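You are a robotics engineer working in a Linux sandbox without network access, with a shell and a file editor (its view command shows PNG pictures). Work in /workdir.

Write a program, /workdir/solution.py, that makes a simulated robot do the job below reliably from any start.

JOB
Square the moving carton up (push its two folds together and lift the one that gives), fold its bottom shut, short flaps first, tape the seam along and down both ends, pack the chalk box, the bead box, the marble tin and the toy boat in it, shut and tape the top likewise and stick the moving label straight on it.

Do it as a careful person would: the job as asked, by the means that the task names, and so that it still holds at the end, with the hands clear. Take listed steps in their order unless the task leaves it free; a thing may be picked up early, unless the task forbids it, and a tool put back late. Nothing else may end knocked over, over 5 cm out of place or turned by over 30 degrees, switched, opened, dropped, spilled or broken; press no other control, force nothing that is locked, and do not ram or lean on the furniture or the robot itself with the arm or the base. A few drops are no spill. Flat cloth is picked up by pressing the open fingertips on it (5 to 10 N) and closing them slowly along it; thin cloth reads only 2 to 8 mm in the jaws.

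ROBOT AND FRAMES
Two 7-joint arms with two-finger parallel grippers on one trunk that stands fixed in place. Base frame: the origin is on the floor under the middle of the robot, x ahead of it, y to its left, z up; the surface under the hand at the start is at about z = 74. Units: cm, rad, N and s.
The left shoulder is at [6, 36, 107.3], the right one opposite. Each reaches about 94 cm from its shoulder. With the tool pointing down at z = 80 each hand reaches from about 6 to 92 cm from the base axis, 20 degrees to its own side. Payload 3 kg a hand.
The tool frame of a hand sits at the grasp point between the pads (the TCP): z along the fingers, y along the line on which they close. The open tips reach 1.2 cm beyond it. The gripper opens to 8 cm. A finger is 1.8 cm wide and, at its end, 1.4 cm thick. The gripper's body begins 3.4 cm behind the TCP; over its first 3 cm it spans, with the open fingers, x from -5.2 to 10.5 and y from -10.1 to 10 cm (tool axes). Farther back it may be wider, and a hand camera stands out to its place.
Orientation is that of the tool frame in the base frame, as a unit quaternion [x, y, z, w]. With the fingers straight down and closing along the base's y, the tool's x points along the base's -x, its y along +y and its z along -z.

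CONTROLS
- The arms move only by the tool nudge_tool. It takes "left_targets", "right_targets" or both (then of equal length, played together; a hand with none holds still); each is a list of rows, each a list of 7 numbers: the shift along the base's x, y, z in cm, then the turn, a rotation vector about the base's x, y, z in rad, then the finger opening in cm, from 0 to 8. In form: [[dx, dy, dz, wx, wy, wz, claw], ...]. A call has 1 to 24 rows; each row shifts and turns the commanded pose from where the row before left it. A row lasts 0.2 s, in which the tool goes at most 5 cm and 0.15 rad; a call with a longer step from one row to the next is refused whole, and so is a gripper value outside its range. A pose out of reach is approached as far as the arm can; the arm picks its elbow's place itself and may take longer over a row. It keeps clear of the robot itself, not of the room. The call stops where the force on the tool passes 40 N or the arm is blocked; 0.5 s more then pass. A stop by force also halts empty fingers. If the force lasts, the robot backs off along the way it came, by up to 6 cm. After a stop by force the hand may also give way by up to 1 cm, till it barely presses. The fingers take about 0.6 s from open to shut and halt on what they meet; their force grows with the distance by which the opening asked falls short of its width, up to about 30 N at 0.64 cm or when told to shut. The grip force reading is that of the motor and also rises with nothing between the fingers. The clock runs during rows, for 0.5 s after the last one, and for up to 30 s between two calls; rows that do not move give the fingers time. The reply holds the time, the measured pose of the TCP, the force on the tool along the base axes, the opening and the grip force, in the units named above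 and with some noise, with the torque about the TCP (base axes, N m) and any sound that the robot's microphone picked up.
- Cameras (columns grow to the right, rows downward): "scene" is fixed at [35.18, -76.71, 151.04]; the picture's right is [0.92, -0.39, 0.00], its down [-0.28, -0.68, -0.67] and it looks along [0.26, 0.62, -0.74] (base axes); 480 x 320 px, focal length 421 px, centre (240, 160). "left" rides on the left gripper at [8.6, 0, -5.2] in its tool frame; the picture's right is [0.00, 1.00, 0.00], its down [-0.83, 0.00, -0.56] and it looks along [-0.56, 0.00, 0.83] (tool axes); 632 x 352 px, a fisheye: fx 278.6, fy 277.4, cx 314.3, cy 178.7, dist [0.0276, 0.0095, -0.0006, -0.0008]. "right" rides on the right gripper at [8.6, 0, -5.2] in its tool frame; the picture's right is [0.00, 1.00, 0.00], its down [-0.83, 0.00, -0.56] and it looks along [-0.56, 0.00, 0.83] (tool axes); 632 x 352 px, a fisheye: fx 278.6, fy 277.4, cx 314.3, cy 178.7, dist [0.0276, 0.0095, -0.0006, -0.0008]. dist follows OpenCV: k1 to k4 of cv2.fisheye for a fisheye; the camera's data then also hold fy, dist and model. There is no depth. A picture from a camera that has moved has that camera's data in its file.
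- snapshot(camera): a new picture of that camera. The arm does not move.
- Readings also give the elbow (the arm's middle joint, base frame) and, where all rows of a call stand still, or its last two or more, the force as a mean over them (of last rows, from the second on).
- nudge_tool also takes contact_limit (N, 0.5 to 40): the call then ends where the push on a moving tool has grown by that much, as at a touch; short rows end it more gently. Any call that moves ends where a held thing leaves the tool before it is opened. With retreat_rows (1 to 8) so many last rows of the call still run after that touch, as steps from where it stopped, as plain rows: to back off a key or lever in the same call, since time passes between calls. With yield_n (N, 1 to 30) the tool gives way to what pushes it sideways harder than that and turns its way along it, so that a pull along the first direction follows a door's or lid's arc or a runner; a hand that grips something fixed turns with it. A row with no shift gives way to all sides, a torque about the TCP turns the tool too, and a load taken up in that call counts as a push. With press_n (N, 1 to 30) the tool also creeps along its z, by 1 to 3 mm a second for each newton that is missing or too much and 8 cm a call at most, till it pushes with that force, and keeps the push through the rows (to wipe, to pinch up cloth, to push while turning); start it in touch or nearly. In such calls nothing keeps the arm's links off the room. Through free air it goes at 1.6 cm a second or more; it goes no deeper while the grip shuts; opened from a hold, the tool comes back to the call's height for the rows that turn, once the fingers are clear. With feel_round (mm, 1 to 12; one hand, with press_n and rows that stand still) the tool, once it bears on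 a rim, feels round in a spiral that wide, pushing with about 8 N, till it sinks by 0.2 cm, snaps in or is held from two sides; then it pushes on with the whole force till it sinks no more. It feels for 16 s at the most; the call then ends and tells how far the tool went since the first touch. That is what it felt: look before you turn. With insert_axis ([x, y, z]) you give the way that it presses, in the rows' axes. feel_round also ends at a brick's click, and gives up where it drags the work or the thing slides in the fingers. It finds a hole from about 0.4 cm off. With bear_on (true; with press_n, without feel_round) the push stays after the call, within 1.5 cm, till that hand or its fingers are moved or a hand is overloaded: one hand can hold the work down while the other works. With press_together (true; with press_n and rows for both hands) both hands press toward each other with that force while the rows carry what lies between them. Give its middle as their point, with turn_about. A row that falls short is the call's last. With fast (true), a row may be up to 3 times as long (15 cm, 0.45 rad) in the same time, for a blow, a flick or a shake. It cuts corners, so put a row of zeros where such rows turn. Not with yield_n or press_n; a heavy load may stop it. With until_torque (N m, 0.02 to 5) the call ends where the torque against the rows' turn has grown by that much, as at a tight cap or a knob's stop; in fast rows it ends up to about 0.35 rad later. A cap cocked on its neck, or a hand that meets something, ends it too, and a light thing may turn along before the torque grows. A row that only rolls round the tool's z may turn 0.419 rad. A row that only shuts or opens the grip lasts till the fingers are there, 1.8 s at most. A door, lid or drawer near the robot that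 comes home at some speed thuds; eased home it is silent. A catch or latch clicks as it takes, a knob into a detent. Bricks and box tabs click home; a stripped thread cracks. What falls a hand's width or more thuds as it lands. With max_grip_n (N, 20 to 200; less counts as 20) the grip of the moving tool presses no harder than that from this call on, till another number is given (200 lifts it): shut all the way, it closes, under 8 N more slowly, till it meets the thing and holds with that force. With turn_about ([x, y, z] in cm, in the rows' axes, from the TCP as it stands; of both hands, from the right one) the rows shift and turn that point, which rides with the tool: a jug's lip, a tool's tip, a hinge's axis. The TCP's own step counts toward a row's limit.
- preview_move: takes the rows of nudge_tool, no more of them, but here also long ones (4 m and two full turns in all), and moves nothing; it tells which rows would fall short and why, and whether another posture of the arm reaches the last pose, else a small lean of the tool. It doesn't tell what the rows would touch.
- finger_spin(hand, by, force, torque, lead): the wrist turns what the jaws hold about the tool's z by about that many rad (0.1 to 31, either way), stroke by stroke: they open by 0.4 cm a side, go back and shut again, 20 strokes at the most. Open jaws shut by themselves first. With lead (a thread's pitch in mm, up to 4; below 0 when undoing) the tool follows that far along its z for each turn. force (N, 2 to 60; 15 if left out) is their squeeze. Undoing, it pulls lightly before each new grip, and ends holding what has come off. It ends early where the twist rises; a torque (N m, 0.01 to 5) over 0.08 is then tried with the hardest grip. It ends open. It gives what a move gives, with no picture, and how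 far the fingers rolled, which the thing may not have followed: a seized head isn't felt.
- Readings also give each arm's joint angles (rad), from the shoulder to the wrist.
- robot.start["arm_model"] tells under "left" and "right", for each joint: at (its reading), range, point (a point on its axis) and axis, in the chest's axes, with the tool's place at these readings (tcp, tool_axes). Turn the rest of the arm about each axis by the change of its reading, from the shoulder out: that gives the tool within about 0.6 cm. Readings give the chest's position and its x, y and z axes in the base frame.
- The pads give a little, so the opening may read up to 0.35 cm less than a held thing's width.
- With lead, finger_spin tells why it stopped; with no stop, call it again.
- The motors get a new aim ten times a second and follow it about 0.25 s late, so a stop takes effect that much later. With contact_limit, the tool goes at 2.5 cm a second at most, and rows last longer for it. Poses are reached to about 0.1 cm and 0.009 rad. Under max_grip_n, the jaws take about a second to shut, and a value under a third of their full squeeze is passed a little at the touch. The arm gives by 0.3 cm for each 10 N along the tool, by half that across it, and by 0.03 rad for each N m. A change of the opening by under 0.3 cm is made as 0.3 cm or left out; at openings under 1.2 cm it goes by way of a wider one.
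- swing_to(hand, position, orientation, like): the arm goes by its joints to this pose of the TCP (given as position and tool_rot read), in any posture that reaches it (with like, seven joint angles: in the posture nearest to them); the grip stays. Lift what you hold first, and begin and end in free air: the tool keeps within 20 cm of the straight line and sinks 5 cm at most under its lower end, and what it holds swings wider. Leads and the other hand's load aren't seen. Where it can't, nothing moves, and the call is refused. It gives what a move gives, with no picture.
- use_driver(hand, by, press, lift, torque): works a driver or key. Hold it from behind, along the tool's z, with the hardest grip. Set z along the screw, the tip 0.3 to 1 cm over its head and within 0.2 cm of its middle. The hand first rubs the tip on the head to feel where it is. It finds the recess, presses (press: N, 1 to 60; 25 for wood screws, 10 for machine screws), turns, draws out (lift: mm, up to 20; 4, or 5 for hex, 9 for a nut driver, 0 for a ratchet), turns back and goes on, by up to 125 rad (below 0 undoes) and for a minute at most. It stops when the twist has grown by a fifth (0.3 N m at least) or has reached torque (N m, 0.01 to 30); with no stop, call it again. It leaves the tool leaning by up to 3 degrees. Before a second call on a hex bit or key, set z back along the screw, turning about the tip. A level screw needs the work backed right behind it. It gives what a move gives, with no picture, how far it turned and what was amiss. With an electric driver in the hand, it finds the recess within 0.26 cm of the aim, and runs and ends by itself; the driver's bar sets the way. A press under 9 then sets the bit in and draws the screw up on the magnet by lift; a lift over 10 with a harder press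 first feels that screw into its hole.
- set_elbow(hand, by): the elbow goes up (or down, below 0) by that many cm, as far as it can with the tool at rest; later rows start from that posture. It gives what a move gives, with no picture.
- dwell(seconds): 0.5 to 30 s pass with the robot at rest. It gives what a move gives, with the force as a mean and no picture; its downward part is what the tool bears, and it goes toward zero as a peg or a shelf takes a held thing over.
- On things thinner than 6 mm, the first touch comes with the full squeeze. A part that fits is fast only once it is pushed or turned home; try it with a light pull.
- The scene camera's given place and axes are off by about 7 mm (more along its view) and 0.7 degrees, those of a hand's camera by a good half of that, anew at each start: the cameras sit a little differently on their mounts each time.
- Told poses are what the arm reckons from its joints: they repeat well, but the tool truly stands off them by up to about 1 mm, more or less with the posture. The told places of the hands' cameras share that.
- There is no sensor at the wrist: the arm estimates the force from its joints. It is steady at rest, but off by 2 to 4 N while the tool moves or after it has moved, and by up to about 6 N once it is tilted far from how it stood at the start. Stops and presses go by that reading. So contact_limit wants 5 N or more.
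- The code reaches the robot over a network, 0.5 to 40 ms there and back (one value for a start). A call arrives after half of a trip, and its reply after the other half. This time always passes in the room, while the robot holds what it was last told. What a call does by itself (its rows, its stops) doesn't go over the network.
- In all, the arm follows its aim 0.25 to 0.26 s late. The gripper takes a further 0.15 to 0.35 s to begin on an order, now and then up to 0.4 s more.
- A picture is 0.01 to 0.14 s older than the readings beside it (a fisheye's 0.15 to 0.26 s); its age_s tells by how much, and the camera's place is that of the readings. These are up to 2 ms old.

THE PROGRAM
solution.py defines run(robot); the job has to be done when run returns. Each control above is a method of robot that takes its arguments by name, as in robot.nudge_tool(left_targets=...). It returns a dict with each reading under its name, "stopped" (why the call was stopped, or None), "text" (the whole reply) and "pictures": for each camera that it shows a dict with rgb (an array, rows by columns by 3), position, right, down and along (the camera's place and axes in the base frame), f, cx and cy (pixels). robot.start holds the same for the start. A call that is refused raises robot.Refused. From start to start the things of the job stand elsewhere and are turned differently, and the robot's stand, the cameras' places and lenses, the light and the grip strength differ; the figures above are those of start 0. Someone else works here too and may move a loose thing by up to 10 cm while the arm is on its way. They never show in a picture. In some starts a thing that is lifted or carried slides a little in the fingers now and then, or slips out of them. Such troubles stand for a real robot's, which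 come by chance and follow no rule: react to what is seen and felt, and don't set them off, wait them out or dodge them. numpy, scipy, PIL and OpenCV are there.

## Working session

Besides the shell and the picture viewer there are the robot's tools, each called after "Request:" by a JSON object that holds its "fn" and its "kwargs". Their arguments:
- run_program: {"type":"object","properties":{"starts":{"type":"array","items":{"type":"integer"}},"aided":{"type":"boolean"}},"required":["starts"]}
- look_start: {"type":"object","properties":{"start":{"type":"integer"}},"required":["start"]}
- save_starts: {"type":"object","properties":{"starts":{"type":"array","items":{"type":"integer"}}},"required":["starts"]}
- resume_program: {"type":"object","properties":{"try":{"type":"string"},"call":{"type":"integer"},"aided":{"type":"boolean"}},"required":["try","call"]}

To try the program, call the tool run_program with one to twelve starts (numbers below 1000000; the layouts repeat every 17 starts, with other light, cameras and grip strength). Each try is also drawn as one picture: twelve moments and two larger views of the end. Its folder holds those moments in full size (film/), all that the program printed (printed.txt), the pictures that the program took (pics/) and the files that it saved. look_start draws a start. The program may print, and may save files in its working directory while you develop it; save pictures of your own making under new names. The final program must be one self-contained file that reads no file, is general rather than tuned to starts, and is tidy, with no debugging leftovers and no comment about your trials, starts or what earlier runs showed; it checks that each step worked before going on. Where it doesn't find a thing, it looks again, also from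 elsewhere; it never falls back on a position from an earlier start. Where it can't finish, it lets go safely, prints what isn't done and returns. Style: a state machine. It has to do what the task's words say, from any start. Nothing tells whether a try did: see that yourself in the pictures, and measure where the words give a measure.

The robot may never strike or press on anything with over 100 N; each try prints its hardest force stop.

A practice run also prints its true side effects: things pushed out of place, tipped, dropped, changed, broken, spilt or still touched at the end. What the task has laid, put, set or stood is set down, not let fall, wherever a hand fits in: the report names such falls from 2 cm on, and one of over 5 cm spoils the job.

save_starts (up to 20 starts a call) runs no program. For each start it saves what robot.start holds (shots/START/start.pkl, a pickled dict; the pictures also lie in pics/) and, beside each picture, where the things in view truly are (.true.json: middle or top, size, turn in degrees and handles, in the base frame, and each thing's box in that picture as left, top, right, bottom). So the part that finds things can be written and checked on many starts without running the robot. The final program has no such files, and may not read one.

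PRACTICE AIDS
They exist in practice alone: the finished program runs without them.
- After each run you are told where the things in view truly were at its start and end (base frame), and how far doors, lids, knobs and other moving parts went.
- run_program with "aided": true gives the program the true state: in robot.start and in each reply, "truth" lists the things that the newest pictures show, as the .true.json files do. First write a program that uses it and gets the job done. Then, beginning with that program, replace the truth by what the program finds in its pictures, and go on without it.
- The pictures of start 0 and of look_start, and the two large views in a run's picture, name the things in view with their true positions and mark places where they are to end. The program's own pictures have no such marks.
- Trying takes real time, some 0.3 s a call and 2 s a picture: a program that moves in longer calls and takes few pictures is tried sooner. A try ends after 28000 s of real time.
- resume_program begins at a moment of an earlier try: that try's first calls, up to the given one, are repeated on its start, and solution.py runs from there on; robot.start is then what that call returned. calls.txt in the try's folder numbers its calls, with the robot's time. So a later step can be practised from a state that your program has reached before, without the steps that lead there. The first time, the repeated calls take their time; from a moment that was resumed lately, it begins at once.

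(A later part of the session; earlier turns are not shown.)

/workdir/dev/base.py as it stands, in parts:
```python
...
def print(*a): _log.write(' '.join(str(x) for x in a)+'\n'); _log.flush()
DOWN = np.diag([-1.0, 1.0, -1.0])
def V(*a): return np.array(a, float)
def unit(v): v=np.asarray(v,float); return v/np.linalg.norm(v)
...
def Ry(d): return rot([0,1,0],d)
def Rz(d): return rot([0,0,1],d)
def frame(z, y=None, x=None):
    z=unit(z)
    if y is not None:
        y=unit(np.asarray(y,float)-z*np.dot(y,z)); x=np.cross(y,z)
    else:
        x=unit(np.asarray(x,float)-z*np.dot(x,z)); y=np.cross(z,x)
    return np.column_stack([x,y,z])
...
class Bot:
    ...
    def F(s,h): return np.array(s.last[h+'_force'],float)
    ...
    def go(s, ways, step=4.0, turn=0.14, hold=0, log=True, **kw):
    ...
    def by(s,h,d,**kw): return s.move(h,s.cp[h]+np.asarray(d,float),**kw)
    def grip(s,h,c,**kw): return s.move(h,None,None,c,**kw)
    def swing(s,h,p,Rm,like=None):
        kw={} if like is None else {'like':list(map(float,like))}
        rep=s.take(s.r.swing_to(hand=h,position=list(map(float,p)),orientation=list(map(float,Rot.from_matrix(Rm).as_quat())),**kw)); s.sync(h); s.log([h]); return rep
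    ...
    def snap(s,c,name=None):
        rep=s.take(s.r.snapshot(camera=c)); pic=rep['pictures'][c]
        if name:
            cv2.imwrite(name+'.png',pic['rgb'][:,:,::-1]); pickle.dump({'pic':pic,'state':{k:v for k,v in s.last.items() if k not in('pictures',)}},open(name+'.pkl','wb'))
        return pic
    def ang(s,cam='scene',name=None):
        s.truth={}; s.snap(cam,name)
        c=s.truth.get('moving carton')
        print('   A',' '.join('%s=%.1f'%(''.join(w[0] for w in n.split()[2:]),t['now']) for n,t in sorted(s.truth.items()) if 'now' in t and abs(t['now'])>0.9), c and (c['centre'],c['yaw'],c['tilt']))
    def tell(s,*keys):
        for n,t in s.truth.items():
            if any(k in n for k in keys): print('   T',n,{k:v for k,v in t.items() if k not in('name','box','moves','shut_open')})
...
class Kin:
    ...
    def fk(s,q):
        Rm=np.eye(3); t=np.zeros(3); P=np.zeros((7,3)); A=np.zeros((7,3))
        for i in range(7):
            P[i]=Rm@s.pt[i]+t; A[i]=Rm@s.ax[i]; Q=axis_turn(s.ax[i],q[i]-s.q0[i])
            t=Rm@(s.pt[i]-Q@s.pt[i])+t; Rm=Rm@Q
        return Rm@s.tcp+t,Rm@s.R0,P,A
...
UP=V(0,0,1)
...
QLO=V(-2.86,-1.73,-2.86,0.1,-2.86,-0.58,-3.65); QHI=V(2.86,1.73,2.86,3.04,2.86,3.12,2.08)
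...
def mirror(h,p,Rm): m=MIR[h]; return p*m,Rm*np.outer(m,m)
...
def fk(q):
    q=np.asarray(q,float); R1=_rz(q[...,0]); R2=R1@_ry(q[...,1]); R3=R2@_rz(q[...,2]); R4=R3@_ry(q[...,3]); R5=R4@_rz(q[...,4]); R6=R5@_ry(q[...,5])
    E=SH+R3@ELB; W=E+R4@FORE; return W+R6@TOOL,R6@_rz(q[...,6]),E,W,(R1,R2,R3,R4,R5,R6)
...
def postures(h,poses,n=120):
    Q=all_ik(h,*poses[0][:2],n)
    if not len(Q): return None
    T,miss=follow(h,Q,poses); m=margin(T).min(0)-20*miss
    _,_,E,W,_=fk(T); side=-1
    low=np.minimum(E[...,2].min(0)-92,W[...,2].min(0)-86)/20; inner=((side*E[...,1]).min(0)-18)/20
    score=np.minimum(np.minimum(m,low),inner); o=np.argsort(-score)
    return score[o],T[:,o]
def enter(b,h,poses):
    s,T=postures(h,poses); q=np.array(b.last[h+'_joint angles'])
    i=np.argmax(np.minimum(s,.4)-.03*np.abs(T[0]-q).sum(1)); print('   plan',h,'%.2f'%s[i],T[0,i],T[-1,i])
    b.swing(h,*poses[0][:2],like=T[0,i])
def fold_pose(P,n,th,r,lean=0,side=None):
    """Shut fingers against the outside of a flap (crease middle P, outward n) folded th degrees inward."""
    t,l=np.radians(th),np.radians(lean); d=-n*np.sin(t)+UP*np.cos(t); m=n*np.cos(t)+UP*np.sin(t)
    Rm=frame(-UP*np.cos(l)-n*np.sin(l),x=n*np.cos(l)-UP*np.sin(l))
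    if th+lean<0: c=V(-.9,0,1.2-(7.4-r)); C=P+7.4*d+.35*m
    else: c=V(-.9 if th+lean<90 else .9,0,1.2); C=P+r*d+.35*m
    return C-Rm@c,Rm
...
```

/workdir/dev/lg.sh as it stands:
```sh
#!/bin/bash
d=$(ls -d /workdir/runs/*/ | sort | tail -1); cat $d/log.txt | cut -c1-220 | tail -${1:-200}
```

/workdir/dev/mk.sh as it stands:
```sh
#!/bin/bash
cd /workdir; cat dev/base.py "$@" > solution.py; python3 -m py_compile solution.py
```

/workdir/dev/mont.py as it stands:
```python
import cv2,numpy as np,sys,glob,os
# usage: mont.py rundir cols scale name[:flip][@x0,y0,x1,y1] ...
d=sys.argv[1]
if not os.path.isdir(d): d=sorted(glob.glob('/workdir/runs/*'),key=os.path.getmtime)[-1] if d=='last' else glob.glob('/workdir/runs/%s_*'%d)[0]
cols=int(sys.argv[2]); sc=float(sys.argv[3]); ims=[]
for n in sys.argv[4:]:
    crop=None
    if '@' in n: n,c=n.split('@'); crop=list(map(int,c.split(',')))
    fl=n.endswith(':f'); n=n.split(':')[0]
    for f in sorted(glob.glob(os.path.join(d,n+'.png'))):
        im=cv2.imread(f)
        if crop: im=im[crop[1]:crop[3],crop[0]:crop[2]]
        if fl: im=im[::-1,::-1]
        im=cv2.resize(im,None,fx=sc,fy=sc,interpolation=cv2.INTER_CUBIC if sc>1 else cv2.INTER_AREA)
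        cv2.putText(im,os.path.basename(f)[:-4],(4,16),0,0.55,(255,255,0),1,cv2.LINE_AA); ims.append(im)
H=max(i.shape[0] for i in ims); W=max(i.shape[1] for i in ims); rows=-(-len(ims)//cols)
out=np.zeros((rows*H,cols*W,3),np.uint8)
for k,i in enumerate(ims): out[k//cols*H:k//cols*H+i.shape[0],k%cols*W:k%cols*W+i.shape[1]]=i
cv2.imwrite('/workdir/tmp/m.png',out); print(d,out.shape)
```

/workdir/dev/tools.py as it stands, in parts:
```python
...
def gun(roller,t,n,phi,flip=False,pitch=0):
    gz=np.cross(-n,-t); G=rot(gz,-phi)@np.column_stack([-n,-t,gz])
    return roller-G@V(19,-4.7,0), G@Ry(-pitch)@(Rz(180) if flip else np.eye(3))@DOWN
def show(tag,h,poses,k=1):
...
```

View /workdir/tmp/m.png

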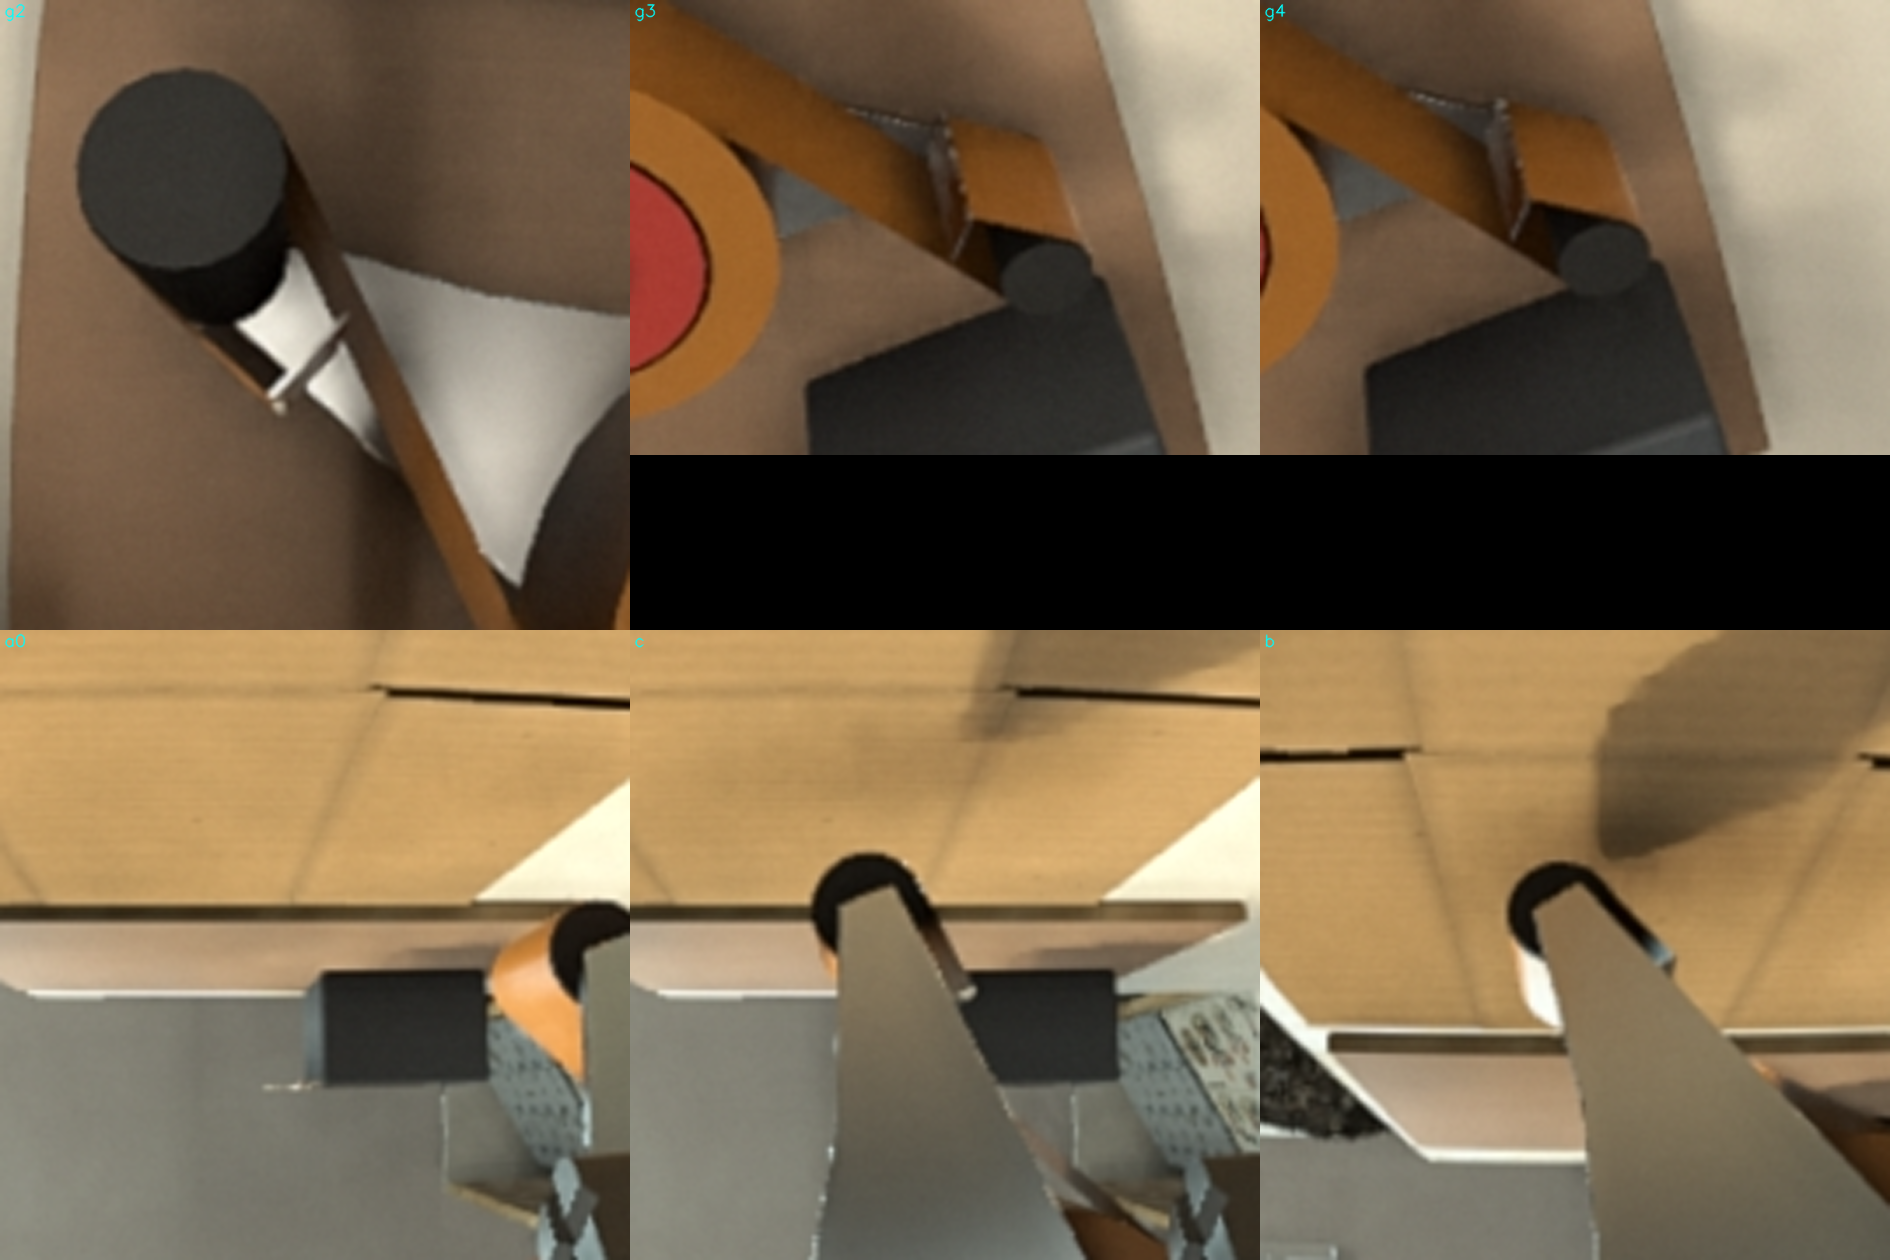

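```bash
cd /workdir; cat > dev/r3.py <<'EOF'
from tools import *
def stroke(O,A,psi=(8,14,45,62),pitch=21):
    T=O[2]; g=lambda a,z,ps:gun(O+a*A+z*UP,A,UP,-ps,pitch=pitch)
    return [g(-16,0,psi[0]),g(-12.65,-6,psi[0]),g(-12.65,0,psi[0]),g(-11,1.3,psi[1]),g(-4,1.3,psi[1]),g(11,1.3,psi[2]),g(12.65,0,psi[3]),g(12.65,-6,psi[3]),g(12.65,-6,40),g(16,0,40)]
if __name__=='__main__':
  for az in (90,105,120,135,150,180):
    A=V(np.cos(np.radians(az)),np.sin(np.radians(az)),0)
    for x,y in ((52,-1),(60,0),(68,0)):
        for T in (92,85):
            show('az%d x%d T%d'%(az,x,T),R,stroke(V(x,y,T),A))
EOF
cd dev; python3 r3.py
```

```text
az90 x52 T92 r s-0.20 [-1.2  1.7  1.9  2.8 -2.5  1.7 -1.9] -> [ 0.3  1.3  1.5  1.5 -2.5  2.0 -2.1] E [ 24. -63. 106.] [ 33. -19. 116.] Wz 105
az90 x52 T85 r s-0.22 [-1.3  1.7  1.7  2.8 -2.7  1.6 -1.9] -> [ 0.3  1.4  1.5  1.6 -2.7  2.1 -2.1] E [ 22. -64. 104.] [ 34. -19. 111.] Wz 99
az90 x60 T92 r s-0.29 [-1.1  1.7  1.9  2.6 -2.6  1.6 -2.0] -> [ 0.3  1.3  1.5  1.3 -2.6  1.8 -2.2] E [ 27. -61. 106.] [ 32. -18. 114.] Wz 104
az90 x60 T85 r s-0.32 [-1.2  1.7  1.7  2.6 -2.8  1.5 -1.9] -> [ 0.3  1.5  1.5  1.3 -2.7  1.9 -2.2] E [ 26. -62. 104.] [ 33. -18. 110.] Wz 98
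az90 x68 T92 r s-2.86 [-1.5 -0.6  1.8  2.3  0.3 -0.4 -2.9] -> [-1.7 -1.4  1.7  0.9  0.2  0.8 -2.6] E [ 13. -17. 133.] [ 18.  -6. 111.] Wz 102
az90 x68 T85 r s-1.64 [-0.5  0.2  0.9  2.2 -2.3  0.6 -0.9] -> [ 0.5  1.2  1.0  0.9 -2.3  1.5 -2.1] E [ 19. -37. 137.] [ 30. -14. 113.] Wz 98
az105 x52 T92 r s 0.04 [-1.3  1.7  1.8  2.6 -2.5  1.2 -2.1] -> [ 0.1  1.2  1.6  1.9 -2.4  1.9 -2.1] E [ 22. -65. 106.] [ 34. -25. 119.] Wz 106
az105 x52 T85 r s 0.00 [-1.4  1.7  1.6  2.7 -2.7  1.2 -2.0] -> [ 0.1  1.4  1.5  1.9 -2.6  1.9 -2.0] E [ 20. -65. 105.] [ 36. -24. 114.] Wz 99
az105 x60 T92 r s 0.05 [-1.2  1.6  1.8  2.4 -2.5  1.1 -2.1] -> [ 0.1  1.2  1.5  1.7 -2.5  1.7 -2.2] E [ 26. -62. 108.] [ 35. -25. 118.] Wz 105
az105 x60 T85 r s 0.02 [-1.2  1.7  1.6  2.4 -2.7  1.1 -2.1] -> [ 0.1  1.4  1.5  1.7 -2.7  1.8 -2.1] E [ 25. -62. 105.] [ 36. -24. 112.] Wz 99
az105 x68 T92 r s 0.05 [-1.0  1.6  1.8  2.1 -2.5  1.0 -2.2] -> [ 0.1  1.3  1.5  1.5 -2.6  1.6 -2.3] E [ 29. -59. 107.] [ 36. -24. 115.] Wz 105
az105 x68 T85 r s 0.02 [-1.1  1.6  1.6  2.1 -2.7  1.0 -2.1] -> [ 0.1  1.4  1.5  1.5 -2.7  1.6 -2.2] E [ 29. -59. 106.] [ 36. -24. 111.] Wz 98
az120 x52 T92 r s 0.22 [-1.3  1.4  1.7  2.4 -2.3  0.7 -2.2] -> [-0.1  0.9  1.6  2.2 -2.2  1.5 -1.9] E [ 22. -64. 114.] [ 31. -30. 128.] Wz 108
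az120 x52 T85 r s 0.10 [-1.3  1.6  1.6  2.4 -2.6  0.7 -2.2] -> [-0.1  1.2  1.5  2.2 -2.5  1.7 -2.0] E [ 22. -64. 108.] [ 36. -30. 118.] Wz 100
az120 x60 T92 r s 0.29 [-1.1  1.4  1.7  2.1 -2.3  0.6 -2.2] -> [-0.1  1.0  1.5  2.0 -2.3  1.4 -2.0] E [ 27. -60. 115.] [ 33. -31. 125.] Wz 107
az120 x60 T85 r s 0.15 [-1.1  1.5  1.6  2.1 -2.5  0.6 -2.2] -> [-0.1  1.2  1.5  2.0 -2.6  1.5 -2.0] E [ 27. -61. 110.] [ 36. -30. 118.] Wz 100
az120 x68 T92 r s 0.32 [-0.9  1.3  1.5  1.8 -2.2  0.4 -2.3] -> [-0.1  1.0  1.4  1.8 -2.4  1.3 -2.1] E [ 30. -55. 117.] [ 34. -31. 124.] Wz 106
az120 x68 T85 r s 0.21 [-0.9  1.3  1.4  1.8 -2.4  0.4 -2.1] -> [-0.1  1.1  1.3  1.9 -2.5  1.3 -2.0] E [ 31. -55. 115.] [ 35. -30. 121.] Wz 100
az135 x52 T92 r s 0.42 [-1.2  1.1  1.5  2.1 -2.2  0.2 -2.3] -> [-0.5  0.5  1.8  2.4 -2.2  1.1 -1.8] E [ 25. -59. 121.] [ 22. -35. 136.] Wz 109
az135 x52 T85 r s 0.23 [-1.1  1.3  1.5  2.1 -2.4  0.3 -2.2] -> [-0.3  1.0  1.6  2.5 -2.5  1.4 -1.9] E [ 27. -60. 115.] [ 33. -35. 125.] Wz 101
az135 x60 T92 r s 0.41 [-0.8  0.8  1.2  1.7 -2.2 -0.1 -2.0] -> [-0.4  0.5  1.5  2.2 -2.3  0.9 -1.8] E [ 29. -49. 126.] [ 22. -34. 135.] Wz 109
az135 x60 T85 r s 0.22 [-0.8  1.1  1.3  1.8 -2.4  0.0 -2.0] -> [-0.3  0.8  1.4  2.3 -2.5  1.1 -1.8] E [ 31. -53. 120.] [ 31. -35. 129.] Wz 101
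az135 x68 T92 r s 0.24 [-0.8  1.2  1.3  1.6 -1.5  0.1 -3.0] -> [-0.3  0.7  1.4  2.1 -2.4  0.9 -1.9] E [ 33. -51. 117.] [ 29. -35. 131.] Wz 107
az135 x68 T85 r s 0.18 [-0.5  1.0  0.9  1.2 -2.5 -0.3 -1.7] -> [-0.2  0.7  1.2  2.1 -2.5  0.9 -1.8] E [ 35. -43. 119.] [ 29. -33. 130.] Wz 101
az150 x52 T92 r s 0.22 [-0.8  0.8  1.2  1.6 -2.6 -0.4 -1.7] -> [-1.1  0.4  2.2  2.6 -2.4  0.7 -1.6] E [ 30. -48. 126.] [ 16. -41. 138.] Wz 111
az150 x52 T85 r s 0.09 [-0.8  1.0  1.2  1.7 -2.6 -0.2 -1.8] -> [-0.7  0.6  1.8  2.6 -2.6  0.9 -1.6] E [ 32. -51. 121.] [ 23. -40. 135.] Wz 103
az150 x60 T92 r s 0.03 [ 2.3 -1.4 -1.6  1.8 -1.2  0.3 -3.5] -> [ 2.4 -0.9 -1.4  2.5 -2.5  0.9 -2.0] E [ 33. -53. 113.] [ 30. -45. 128.] Wz 105
az150 x60 T85 r s-0.03 [-0.5  1.1  1.0  1.2 -2.8 -0.5 -1.6] -> [-0.6  0.5  1.6  2.4 -2.7  0.8 -1.6] E [ 36. -43. 118.] [ 24. -38. 134.] Wz 102
az150 x68 T92 r s-0.41 [-2.2 -0.8  2.1  1.5  2.0  1.1  1.3] -> [-0.8 -0.6  1.6  2.2  2.8  0.4  0.1] E [ 27. -19. 126.] [ -0. -18. 134.] Wz 108
az150 x68 T85 r s-0.53 [ 1.0  1.0 -1.2  1.5  2.3  1.2  1.2] -> [ 2.3  1.0 -1.5  2.2  2.9  0.6  0.5] E [ 28. -16. 121.] [ -6. -11. 124.] Wz 98
az180 x52 T92 r s 0.00 [ 0.9  0.5 -0.8  1.7  1.7  1.3  1.0] -> [ 1.1 -0.7 -0.1  2.9  2.4  0.4 -0.2] E [ 23. -23. 132.] [  1. -49. 137.] Wz 111
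az180 x52 T85 r s 0.01 [ 2.7 -0.7 -2.1  1.7  0.9  0.7  1.1] -> [ 1.5 -0.6 -0.7  2.9  2.6  0.4 -0.7] E [ 31. -41. 128.] [ 10. -49. 137.] Wz 104
az180 x60 T92 r s 0.19 [-0.3  0.9  0.9  1.3  0.7  0.8  1.4] -> [-1.6  0.6  2.4  2.7  2.3  0.3 -0.4] E [ 34. -37. 124.] [ 12. -49. 137.] Wz 111
az180 x60 T85 r s 0.16 [-0.2  0.9  0.8  1.3  0.8  0.8  1.2] -> [-1.4  0.5  2.2  2.7  2.4  0.5 -0.6] E [ 35. -37. 122.] [ 15. -47. 137.] Wz 104
az180 x68 T92 right none
az180 x68 T85 right none
```

```bash
cd /workdir; cat >> dev/base.py <<'EOF'
def stroke(O,A,psi=(8,14,45,62),pitch=21):
    g=lambda a,z,ps:gun(O+a*A+z*UP,A,UP,-ps,pitch=pitch)
    return [g(-17,12,psi[0]),g(-16,0,psi[0]),g(-12.65,-6,psi[0]),g(-12.65,0,psi[0]),g(-11,1.3,psi[1]),g(-4,1.3,psi[1]),g(11,1.3,psi[2]),g(12.65,0,psi[3]),g(12.65,-6,psi[3]),g(12.65,-6,40),g(16,0,40)]
EOF
cat > dev/e1.py <<'EOF'
def run(robot):
    b=Bot(robot); b.claw={L:0,R:0}; b.showq=True
    A=unit([-1,1,0]); B=unit([1,1,0]); O=V(52.35,-1.4,92.05)
    b.go({h:[(b.cp[h]+8*UP+s*10*B,frame(-UP,x=s*B))] for h,s in ((L,1),(R,-1))})
    G=Rz(-1); gp=V(56.6,-42.5,78)+G@V(-5,-1.67,0); Rg=G@Ry(-18)@DOWN
    way=[(gp+30*UP,Rg,6),(gp-8*Rg[:,2],Rg,6),(gp,Rg,6)]
    enter(b,R,way); b.go({R:way},hold=2); b.grip(R,0,hold=4); b.snap(R,'g0'); b.tell('gun')
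    b.by(R,V(0,0,20),step=2,hold=3); b.snap(R,'g1'); b.tell('gun'); b.by(R,V(0,0,22))
    enter(b,R,stroke(O,A)); b.snap(R,'g2'); b.snap('scene','s0'); b.tell('gun')
    lean=lambda d:frame(-UP*np.cos(np.radians(d))-A*np.sin(np.radians(d)),x=A)
    RH=lean(25); tip=lambda a,z:(O+a*A+z*UP-RH@V(.9,0,1.2),RH,7)
    b.go({L:[tip(8,12),tip(8,6)]}); b.ang()
    b.go({L:[tip(8,1)]},step=1,hold=2); b.ang()
    for z in (.4,0,-.3): b.go({L:[tip(8,z)]},step=.3,hold=3); b.ang('scene','s1')
    b.snap(L,'l0'); b.snap(R,'g3')
EOF
dev/mk.sh dev/e1.py
```

```text
(no output)
```

Request:
{"fn": "resume_program", "kwargs": {"try": "028_start5", "call": 183, "aided": true}}

```text
start 5: the program crashed; ended at 378 s after 9 calls; force stops 0; side effects: tape gun is still touched; picture: runs/029_start5/film.png
truly, at the start (base frame, cm): moving carton middle [53.4, -5.2, 74.2], turned -92.0 degrees; chalk box middle [66.5, 39.9, 76.4], turned 172.0 degrees; moving carton inside top [48.9, -5.1, 81.8], turned -92.0 degrees; bead box middle [44.7, 33.2, 76.8], turned 172.0 degrees; marble tin middle [54.9, 32.6, 76.8], turned 85.0 degrees; toy boat middle [51.0, 41.6, 77.0], turned 171.0 degrees; moving label middle [63.4, -58.9, 82.6], turned -91.0 degrees; moving carton back top flap middle [61.8, -20.5, 75.1], turned to 0.0 degrees (shut 90.0, open 0.0); moving carton back wall middle [52.9, -20.2, 75.1], turned to 178.0 degrees (shut 90.0, open 0.0); red tape gun middle [56.6, -42.5, 78.0], turned -1.0 degrees; moving carton back bottom flap middle [44.0, -20.0, 75.1], turned to 0.0 degrees (shut 90.0, open 0.0); moving carton front top flap middle [62.2, -5.5, 74.2], turned to 0.0 degrees (shut 90.0, open 0.0); small yellow play board middle [56.1, 31.1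, 74.5], turned 85.0 degrees; moving carton left top flap middle [62.0, -2.0, 74.8], turned to 0.0 degrees (shut 90.0, open 0.0); moving carton left wall middle [53.5, -1.7, 74.8], turned to 2.0 degrees (shut 90.0, open 0.0); small brown play board middle [56.6, -51.0, 74.5], turned -91.0 degrees
truly, at the end (base frame, cm): moving carton middle [46.9, -6.8, 86.6], turned -45.0 degrees; chalk box middle [66.5, 39.9, 76.4], turned 172.0 degrees; moving carton inside top [52.3, -1.4, 91.1], turned -45.0 degrees; bead box middle [44.7, 33.2, 76.8], turned 172.0 degrees; marble tin middle [54.9, 32.6, 76.8], turned 85.0 degrees; toy boat middle [51.0, 41.6, 77.0], turned 171.0 degrees; moving label middle [63.4, -58.9, 82.6], turned -91.0 degrees; red tape gun middle [56.6, -42.3, 119.7], turned -1.0 degrees; moving carton back bottom flap middle [55.8, 2.1, 94.4], turned to 46.1 degrees (shut 90.0, open 0.0); moving carton back wall middle [57.8, 4.0, 86.6], turned to 90.2 degrees (shut 90.0, open 0.0); moving carton left bottom flap middle [47.1, 3.8, 91.6], turned to 86.5 degrees (shut 90.0, open 0.0); moving carton right bottom flap middle [57.6, -6.6, 91.5], turned to 86.7 degrees (shut 90.0, open 0.0); moving carton front bottom flap middle [48.8, -5.0, 94.5], turned to 43.8 degrees (shut 90.0, open 0.0); moving carton right wall middle [60.3, -9.3, 86.6], turned to 89.8 degrees (shut 90.0, open 0.0); moving carton back top flap middle [57.7, 3.9, 77.8], turned to 1.8 degrees (shut 90.0, open 0.0); moving carton right top flap middle [60.3, -9.3, 78.2], turned to -0.0 degrees (shut 90.0, open 0.0)
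truly, parts that move: moving carton back top flap turns from 90 (shut) to 0 (open) degrees: 0 at the start, -0.6 to 5.3 on the way, 1.8 at the end; moving carton back wall turns from 90 (shut) to 0 (open) degrees: 178 at the start, 90.2 to 178 on the way, 90.2 at the end; moving carton back bottom flap turns from 90 (shut) to 0 (open) degrees: 0 at the start, -25.7 to 82.8 on the way, 46.1 at the end; moving carton front top flap turns from 90 (shut) to 0 (open) degrees: 0 at the start, 0 to 8.8 on the way, 1 at the end; moving carton left top flap turns from 90 (shut) to 0 (open) degrees: 0 at the start, 0 to 0 on the way, -0 at the end; moving carton left wall turns from 90 (shut) to 0 (open) degrees: 2 at the start, 2 to 89.8 on the way, 89.8 at the end; moving carton right bottom flap turns from 90 (shut) to 0 (open) degrees: 59.8 at the start, 59.8 to 92.8 on the way, 86.7 at the end; moving carton left bottom flap turns from 90 (shut) to 0 (open) degrees: 60.5 at the start, 60.5 to 92.9 on the way, 86.5 at the end
Traceback (most recent call last):
  File "solution.py", line 231, in run
    enter(b,R,stroke(O,A)); b.snap(R,'g2'); b.snap('scene','s0'); b.tell('gun')
    ~~~~~^^^^^^^^^^^^^^^^^
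  File "solution.py", line 209, in enter
    b.swing(h,*poses[0][:2],like=T[0,i])
    ~~~~~~~^^^^^^^^^^^^^^^^^^^^^^^^^^^^^
  File "solution.py", line 72, in swing
    rep=s.take(s.r.swing_to(hand=h,position=list(map(float,p)),orientation=list(map(float,Rot.from_matrix(Rm).as_quat())),**kw)); s.sync(h); s.log([h]); return rep
               ~~~~~~~~~~~~^^^^^^^^^^^^^^^^^^^^^^^^^^^^^^^^^^^^^^^^^^^^^^^^^^^^^^^^^^^^^^^^^^^^^^^^^^^^^^^^^^^^^^^^^^^^^^^^^^^^
Refused: it found no way there; nothing moved
```

```bash
cd /workdir; dev/lg.sh; python3 dev/mont.py last 3 1 g0 g1 g2 s1 l0 g3; tail -1 $(ls -d runs/*/ | tail -1)/calls.txt
```

```text
#1 L[63.6 9.9 111.4] e[0.0 0.0 -0.0] F[0.5 2.2 1.2] o0.0 q[2.5 -0.6 -1.8 1.6 -0.6 1.4 -1.6] R[42.2 -11.6 111.5] e[0.1 0.0 0.0] F[1.3 1.4 1.1] o0.0 q[1.7 -0.7 -0.9 2.3 -0.6 1.3 0.3]
   plan right 0.40 [ 1.05 -0.96 -1.09  2.49 -1.    1.07  0.54] [ 1.6  -0.95 -2.07  2.46 -1.86  0.6   1.03]
#2 R[51.7 -44.0 108.0] e[0.0 0.0 0.0] F[1.2 2.0 0.2] o0.0 q[1.1 -0.9 -1.1 2.5 -1.0 1.1 0.5]
#3 R[51.6 -44.1 78.0] e[-0.0 -0.0 0.0] F[1.0 2.9 0.4] o6.0 q[1.6 -1.0 -2.1 2.5 -1.9 0.6 1.0]
#4 R[51.6 -44.1 78.0] e[-0.0 -0.0 0.0] F[0.7 2.1 0.4] o2.2 q[1.6 -1.0 -2.1 2.5 -1.9 0.6 1.0]
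   T red tape gun {'centre': [56.6, -42.5, 78.0], 'size': [30.7, 12.5, 5.8], 'yaw': -1.0, 'tilt': 0, 'foot_top_z': [75.1, 80.9], 'handles': [[47.2, -44.0, 78.0]]}
#6 R[51.5 -44.1 98.0] e[-0.1 0.0 0.0] F[-0.6 2.2 -2.7] o2.2 q[1.1 -0.9 -1.3 2.6 -1.2 0.8 0.6]
   T red tape gun {'centre': [56.5, -42.4, 97.8], 'size': [30.7, 12.5, 5.8], 'yaw': -1.0, 'tilt': 3, 'foot_top_z': [94.1, 101.4], 'handles': [[47.2, -44.0, 98.2]]}
#8 R[51.5 -44.0 120.1] e[-0.1 0.0 0.1] F[0.9 2.7 -4.1] o2.2 q[1.1 -0.9 -0.9 2.3 -0.8 1.3 0.5]
   plan right 0.43 [-1.25  0.95  1.72  2.1  -1.49  0.2  -2.74] [-0.53  0.48  1.8   2.39 -2.18  1.04 -1.75]
/workdir/runs/029_start5 (352, 1896, 3)
191 378.1 s nudge_tool
```

View /workdir/tmp/m.png

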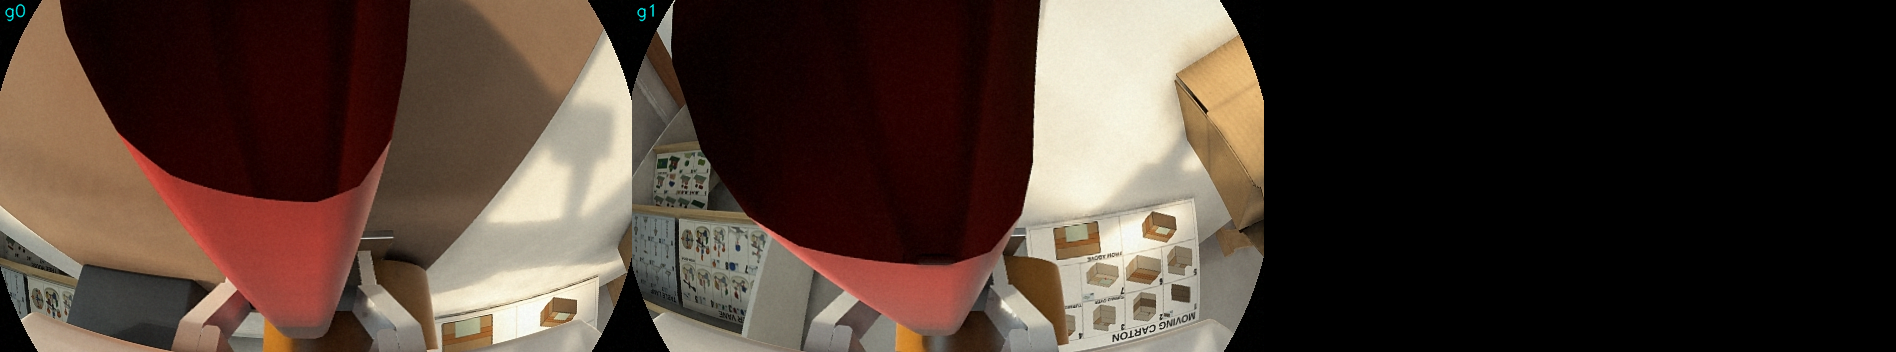

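```bash
cd /workdir; python3 - <<'EOF'
s=open('dev/base.py').read()
a=s.index('def enter(b,h,poses)'); e=s.index('def fold_pose')
new='''HAND=np.array([[0,0,1.2],[0,10,-3.4],[0,-10,-3.4],[11,0,-5],[0,0,-14]])
GUNPTS=np.array([[19,-4.7,0],[8,8,0],[-10,0,0]])@Ry(-21)@DOWN
def body_points(h,Q,load=None):
    x,X,E,W,_=fk(Q); T=(HAND if load is None else np.r_[HAND,load])*MIR[h]
    P=x[...,None,:]+np.einsum('...ij,nj->...ni',X,T)
    return np.concatenate([P,np.stack([E,(E+W)/2,W],-2)],-2)*MIR[h]
def route(b,h,goal,load=None,floor=104):
    q=np.array(b.last[h+'_joint angles']); o=L if h==R else R; other=body_points(o,np.array(b.last[o+'_joint angles']))
    via=np.clip((q+goal)/2+np.random.default_rng(0).normal(size=(400,7))*np.linspace(0,1.2,400)[:,None],QLO+.1,QHI-.1)
    t=np.linspace(0,1,12)[:,None,None]; Q=np.concatenate([q+t*(via-q),via+t*(goal-via)]); P=body_points(h,Q,load)
    gap=np.linalg.norm(P[...,None,:]-other,axis=-1).min(-1)-16
    c=np.stack([P[...,2]-floor,gap,np.maximum(np.hypot(P[...,0],P[...,1])-22,P[...,2]-130)],-1)
    bad=np.maximum(0,np.minimum(0,np.minimum(c[0],c[-1]))-c).max((0,2,3))
    cost=bad+np.linalg.norm(via-q,axis=1)+np.linalg.norm(goal-via,axis=1)+.03*np.linalg.norm(np.diff(P[:,:,0],axis=0),axis=-1).sum(0)
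    i=np.argmin(cost); print('   route',h,'bad %.1f'%bad[i],i,via[i]); out=[]
    for a,z in ((q,via[i]),(via[i],goal)) if i else ((q,goal),):
        n=int(np.ceil(np.abs(z-a).max()/.9)); out+=[a+(z-a)*k/n for k in range(1,n+1)]
    return out
def enter(b,h,poses,load=None,floor=104):
    s,T=postures(h,poses); q=np.array(b.last[h+'_joint angles'])
    i=np.argmax(np.minimum(s,.4)-.03*np.abs(T[0]-q).sum(1)); print('   plan',h,'%.2f'%s[i],T[0,i],T[-1,i])
    for q in route(b,h,T[0,i],load,floor):
        x,X=mirror(h,*fk(q)[:2]); b.swing(h,x,X,like=q)
'''
open('dev/base.py','w').write(s[:a]+new+s[e:])
EOF
cat > dev/e1.py <<'EOF'
def run(robot):
    b=Bot(robot); b.claw={L:0,R:0}; b.showq=True
    A=unit([-1,1,0]); B=unit([1,1,0]); O=V(52.35,-1.4,92.05)
    enter(b,R,stroke(O,A),GUNPTS); b.snap('scene','s0'); b.tell('gun')
    lean=lambda d:frame(-UP*np.cos(np.radians(d))-A*np.sin(np.radians(d)),x=A)
    RH=lean(25); tip=lambda a,z:(O+a*A+z*UP-RH@V(.9,0,1.2),RH,7)
    b.go({L:[tip(8,12),tip(8,6)]}); b.ang()
    b.go({L:[tip(8,1)]},step=1,hold=2); b.ang()
    for z in (.4,0,-.3): b.go({L:[tip(8,z)]},step=.3,hold=3); b.ang('scene','s1')
    b.snap(L,'l0'); b.snap(R,'g3')
EOF
dev/mk.sh dev/e1.py
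```

```text
(no output)
```

Request:
{"fn": "resume_program", "kwargs": {"try": "029_start5", "call": 191, "aided": true}}

```text
start 5: the program ran to its end; ended at 398 s after 18 calls; force stops 0; side effects: carton back bottom is still touched; carton front bottom is still touched; tape gun is still touched; picture: runs/030_start5/film.png
truly, at the start (base frame, cm): moving carton middle [53.4, -5.2, 74.2], turned -92.0 degrees; chalk box middle [66.5, 39.9, 76.4], turned 172.0 degrees; moving carton inside top [48.9, -5.1, 81.8], turned -92.0 degrees; bead box middle [44.7, 33.2, 76.8], turned 172.0 degrees; marble tin middle [54.9, 32.6, 76.8], turned 85.0 degrees; toy boat middle [51.0, 41.6, 77.0], turned 171.0 degrees; moving label middle [63.4, -58.9, 82.6], turned -91.0 degrees; moving carton back top flap middle [61.8, -20.5, 75.1], turned to 0.0 degrees (shut 90.0, open 0.0); moving carton back wall middle [52.9, -20.2, 75.1], turned to 178.0 degrees (shut 90.0, open 0.0); red tape gun middle [56.6, -42.5, 78.0], turned -1.0 degrees; moving carton back bottom flap middle [44.0, -20.0, 75.1], turned to 0.0 degrees (shut 90.0, open 0.0); moving carton front top flap middle [62.2, -5.5, 74.2], turned to 0.0 degrees (shut 90.0, open 0.0); small yellow play board middle [56.1, 31.1, 74.5], turned 85.0 degrees; moving carton left top flap middle [62.0, -2.0, 74.8], turned to 0.0 degrees (shut 90.0, open 0.0); moving carton left wall middle [53.5, -1.7, 74.8], turned to 2.0 degrees (shut 90.0, open 0.0); small brown play board middle [56.6, -51.0, 74.5], turned -91.0 degrees
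truly, at the end (base frame, cm): moving carton middle [46.9, -6.9, 86.6], turned -45.0 degrees; chalk box middle [66.5, 39.9, 76.4], turned 172.0 degrees; moving carton inside top [52.3, -1.4, 91.1], turned -45.0 degrees; bead box middle [44.7, 33.2, 76.8], turned 172.0 degrees; marble tin middle [54.9, 32.6, 76.8], turned 85.0 degrees; toy boat middle [51.0, 41.6, 77.0], turned 171.0 degrees; moving label middle [63.4, -58.9, 82.6], turned -91.0 degrees; moving carton left bottom flap middle [47.1, 3.8, 91.3], turned to 89.5 degrees (shut 90.0, open 0.0); moving carton left wall middle [44.4, 6.5, 86.6], turned to 89.9 degrees (shut 90.0, open 0.0); red tape gun middle [67.4, -16.7, 118.7], turned -62.0 degrees; moving carton back bottom flap middle [55.0, 1.3, 91.9], turned to 87.4 degrees (shut 90.0, open 0.0); moving carton front bottom flap middle [49.6, -4.2, 91.9], turned to 87.7 degrees (shut 90.0, open 0.0); moving carton back wall middle [57.7, 4.0, 86.6], turned to 90.1 degrees (shut 90.0, open 0.0); moving carton left top flap middle [44.4, 6.5, 78.1], turned to -0.0 degrees (shut 90.0, open 0.0); moving carton front top flap middle [47.0, -6.8, 77.8], turned to 1.4 degrees (shut 90.0, open 0.0); moving carton right wall middle [60.2, -9.3, 86.6], turned to 89.9 degrees (shut 90.0, open 0.0)
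truly, parts that move: moving carton back top flap turns from 90 (shut) to 0 (open) degrees: 0 at the start, 0 to 1.8 on the way, 1.3 at the end; moving carton back wall turns from 90 (shut) to 0 (open) degrees: 178 at the start, 90.1 to 178 on the way, 90.1 at the end; moving carton back bottom flap turns from 90 (shut) to 0 (open) degrees: 0 at the start, 0 to 87.4 on the way, 87.4 at the end; moving carton front top flap turns from 90 (shut) to 0 (open) degrees: 0 at the start, 0 to 1.4 on the way, 1.4 at the end; moving carton left top flap turns from 90 (shut) to 0 (open) degrees: 0 at the start, 0 to 0 on the way, -0 at the end; moving carton left wall turns from 90 (shut) to 0 (open) degrees: 2 at the start, 2 to 89.9 on the way, 89.9 at the end; moving carton front bottom flap turns from 90 (shut) to 0 (open) degrees: 43.8 at the start, 43.8 to 87.7 on the way, 87.7 at the end; moving carton left bottom flap turns from 90 (shut) to 0 (open) degrees: 86.5 at the start, 86.5 to 89.5 on the way, 89.5 at the end
```

```bash
cd /workdir; dev/lg.sh; python3 dev/mont.py last 2 1 s0 s1 l0 g3; tail -1 $(ls -d runs/*/ | tail -1)/calls.txt
```

```text
   plan right 0.43 [-1.25  0.95  1.72  2.1  -1.49  0.2  -2.74] [-0.53  0.48  1.8   2.39 -2.18  1.04 -1.75]
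   route right bad 4.3 214 [-1.04 -0.25  1.19  1.8  -1.93  0.57 -1.67]
#1 R[49.6 -44.8 147.1] e[0.0 0.0 0.0] F[0.8 2.2 -4.8] o2.2 q[0.3 -0.7 -0.2 2.1 -1.2 1.0 -0.3]
#2 R[58.6 -29.4 151.1] e[0.0 0.0 0.0] F[-0.9 3.1 -3.5] o2.2 q[-0.3 -0.5 0.5 2.0 -1.6 0.8 -1.0]
#3 R[71.3 -22.5 140.5] e[0.0 0.0 0.0] F[-1.2 2.7 -3.3] o2.2 q[-1.0 -0.2 1.2 1.8 -1.9 0.6 -1.7]
#4 R[72.7 -19.8 120.3] e[0.0 0.0 0.0] F[2.1 2.2 -3.2] o2.2 q[-1.1 0.3 1.4 1.9 -1.7 0.3 -2.2]
#5 R[65.8 -14.8 123.5] e[0.0 0.0 0.0] F[-0.3 1.5 -2.2] o2.2 q[-1.3 0.9 1.7 2.1 -1.5 0.2 -2.7]
   T red tape gun {'centre': [67.4, -16.6, 118.6], 'size': [30.7, 12.5, 5.8], 'yaw': -62.0, 'tilt': 88, 'foot_top_z': [102.5, 134.8], 'handles': [[65.6, -14.3, 127.7]]}
#7 L[46.9 4.0 99.6] e[0.0 -0.0 0.1] F[1.9 1.2 2.7] o7.0 q[1.6 -0.2 -0.9 2.6 -0.2 0.2 0.0]
   A bbf=46.1 btf=1.8 bw=90.2 fbf=43.8 ftf=1.0 lbf=86.5 rbf=86.7 rw=89.8 ([46.9, -6.8, 86.6], -45.0, 90)
#9 L[47.0 4.0 94.7] e[0.1 -0.0 0.2] F[-0.3 4.0 12.6] o7.0 q[1.9 0.1 -1.2 2.6 0.6 0.1 -0.6]
   A bbf=71.7 btf=1.6 bw=90.1 fbf=72.4 ftf=1.1 lbf=88.6 rbf=88.6 rw=89.9 ([46.9, -6.9, 86.6], -45.0, 90)
#11 L[47.0 4.0 94.1] e[0.1 -0.1 0.2] F[1.2 2.5 14.1] o6.9 q[1.9 0.1 -1.1 2.5 0.7 0.1 -0.7]
   A bbf=79.4 btf=1.3 bw=90.1 fbf=79.9 ftf=1.4 lbf=89.0 rbf=89.0 rw=89.9 ([46.9, -6.9, 86.6], -45.0, 90)
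#13 L[47.1 4.0 93.7] e[0.2 -0.0 0.2] F[0.0 0.2 15.3] o6.9 q[1.8 0.1 -1.1 2.5 0.8 0.1 -0.7]
   A bbf=84.3 btf=1.3 bw=90.1 fbf=84.7 ftf=1.4 lbf=89.3 rbf=89.3 rw=89.9 ([46.9, -6.9, 86.6], -45.0, 90)
#15 L[47.0 4.0 93.5] e[0.1 -0.0 0.3] F[0.7 0.5 16.6] o6.8 q[1.8 0.1 -1.0 2.5 0.8 0.1 -0.8]
   A bbf=87.4 btf=1.3 bw=90.1 fbf=87.7 ftf=1.4 lbf=89.5 rbf=89.5 rw=89.9 ([46.9, -6.9, 86.6], -45.0, 90)
/workdir/runs/030_start5 (704, 1264, 3)
209 398.2 s snapshot
```

View /workdir/tmp/m.png

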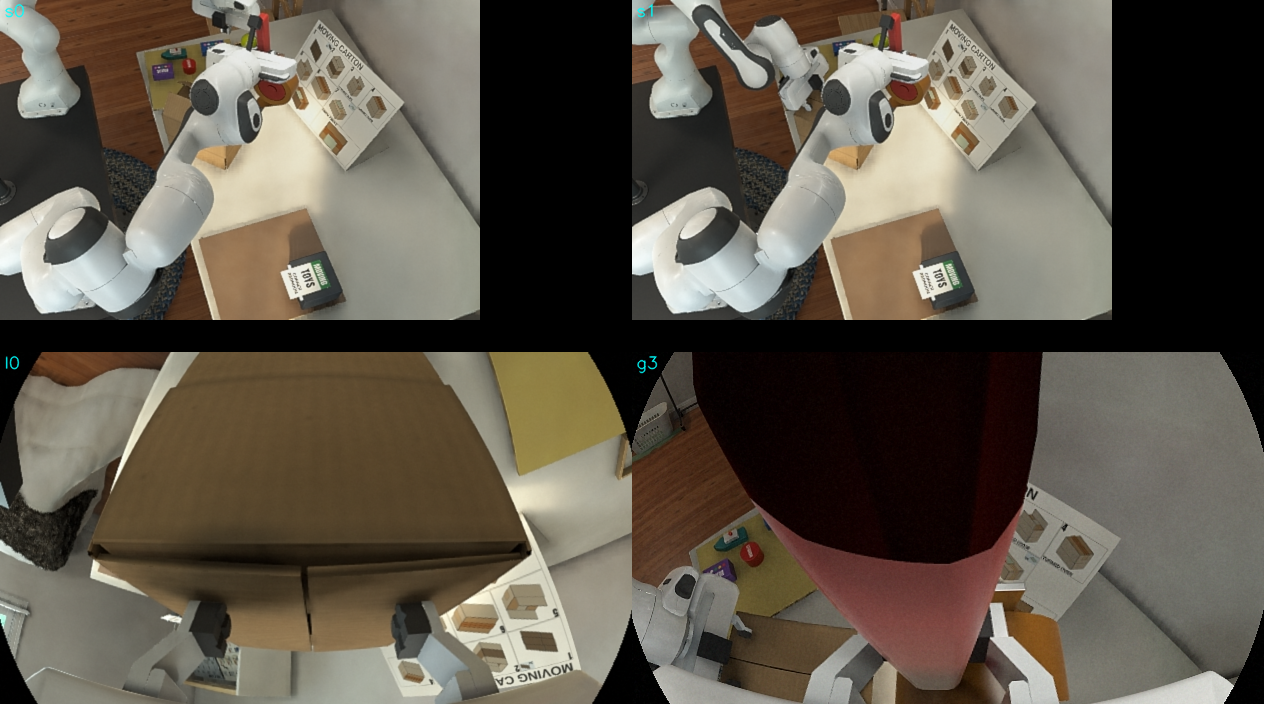

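```bash
cd /workdir; cat > dev/e1.py <<'EOF'
def run(robot):
    b=Bot(robot); b.claw={L:7,R:0}
    A=unit([-1,1,0]); B=unit([1,1,0]); O=V(52.35,-1.4,92.05)
    g=lambda a,z,ps:gun(O+a*A+z*UP,A,UP,-ps,pitch=21)
    def at(*w,step=.5,cam='scene',name=None):
        b.go({R:[g(*x) for x in w]},step=step,hold=3); F=b.F(R); print('      at',w[-1],'Fa %.1f Fb %.1f Fz %.1f'%(F@A,F@B,F[2]),'tq %.2f'%(V(*b.last['right_wrist_torque'])@B))
        if name: b.ang(cam,name); b.tell('gun')
    b.by(L,-.5*UP,hold=2)
    at((-16,0,8),(-14,-6,8),step=3,name='a')
    for a in (-13,-12.6,-12.2,-11.8): at((a,-6,8))
    at((-11.8,-3,8),name='b'); at((-11.8,-.5,8))
    at((-11.6,.4,9),(-11,1,11),(-10,1.1,14),name='c')
    at((-7,1.1,14)); at((-4,1.1,14),name='d'); b.snap(R,'r'); b.snap(L,'l')
EOF
dev/mk.sh dev/e1.py
```

```text
(no output)
```

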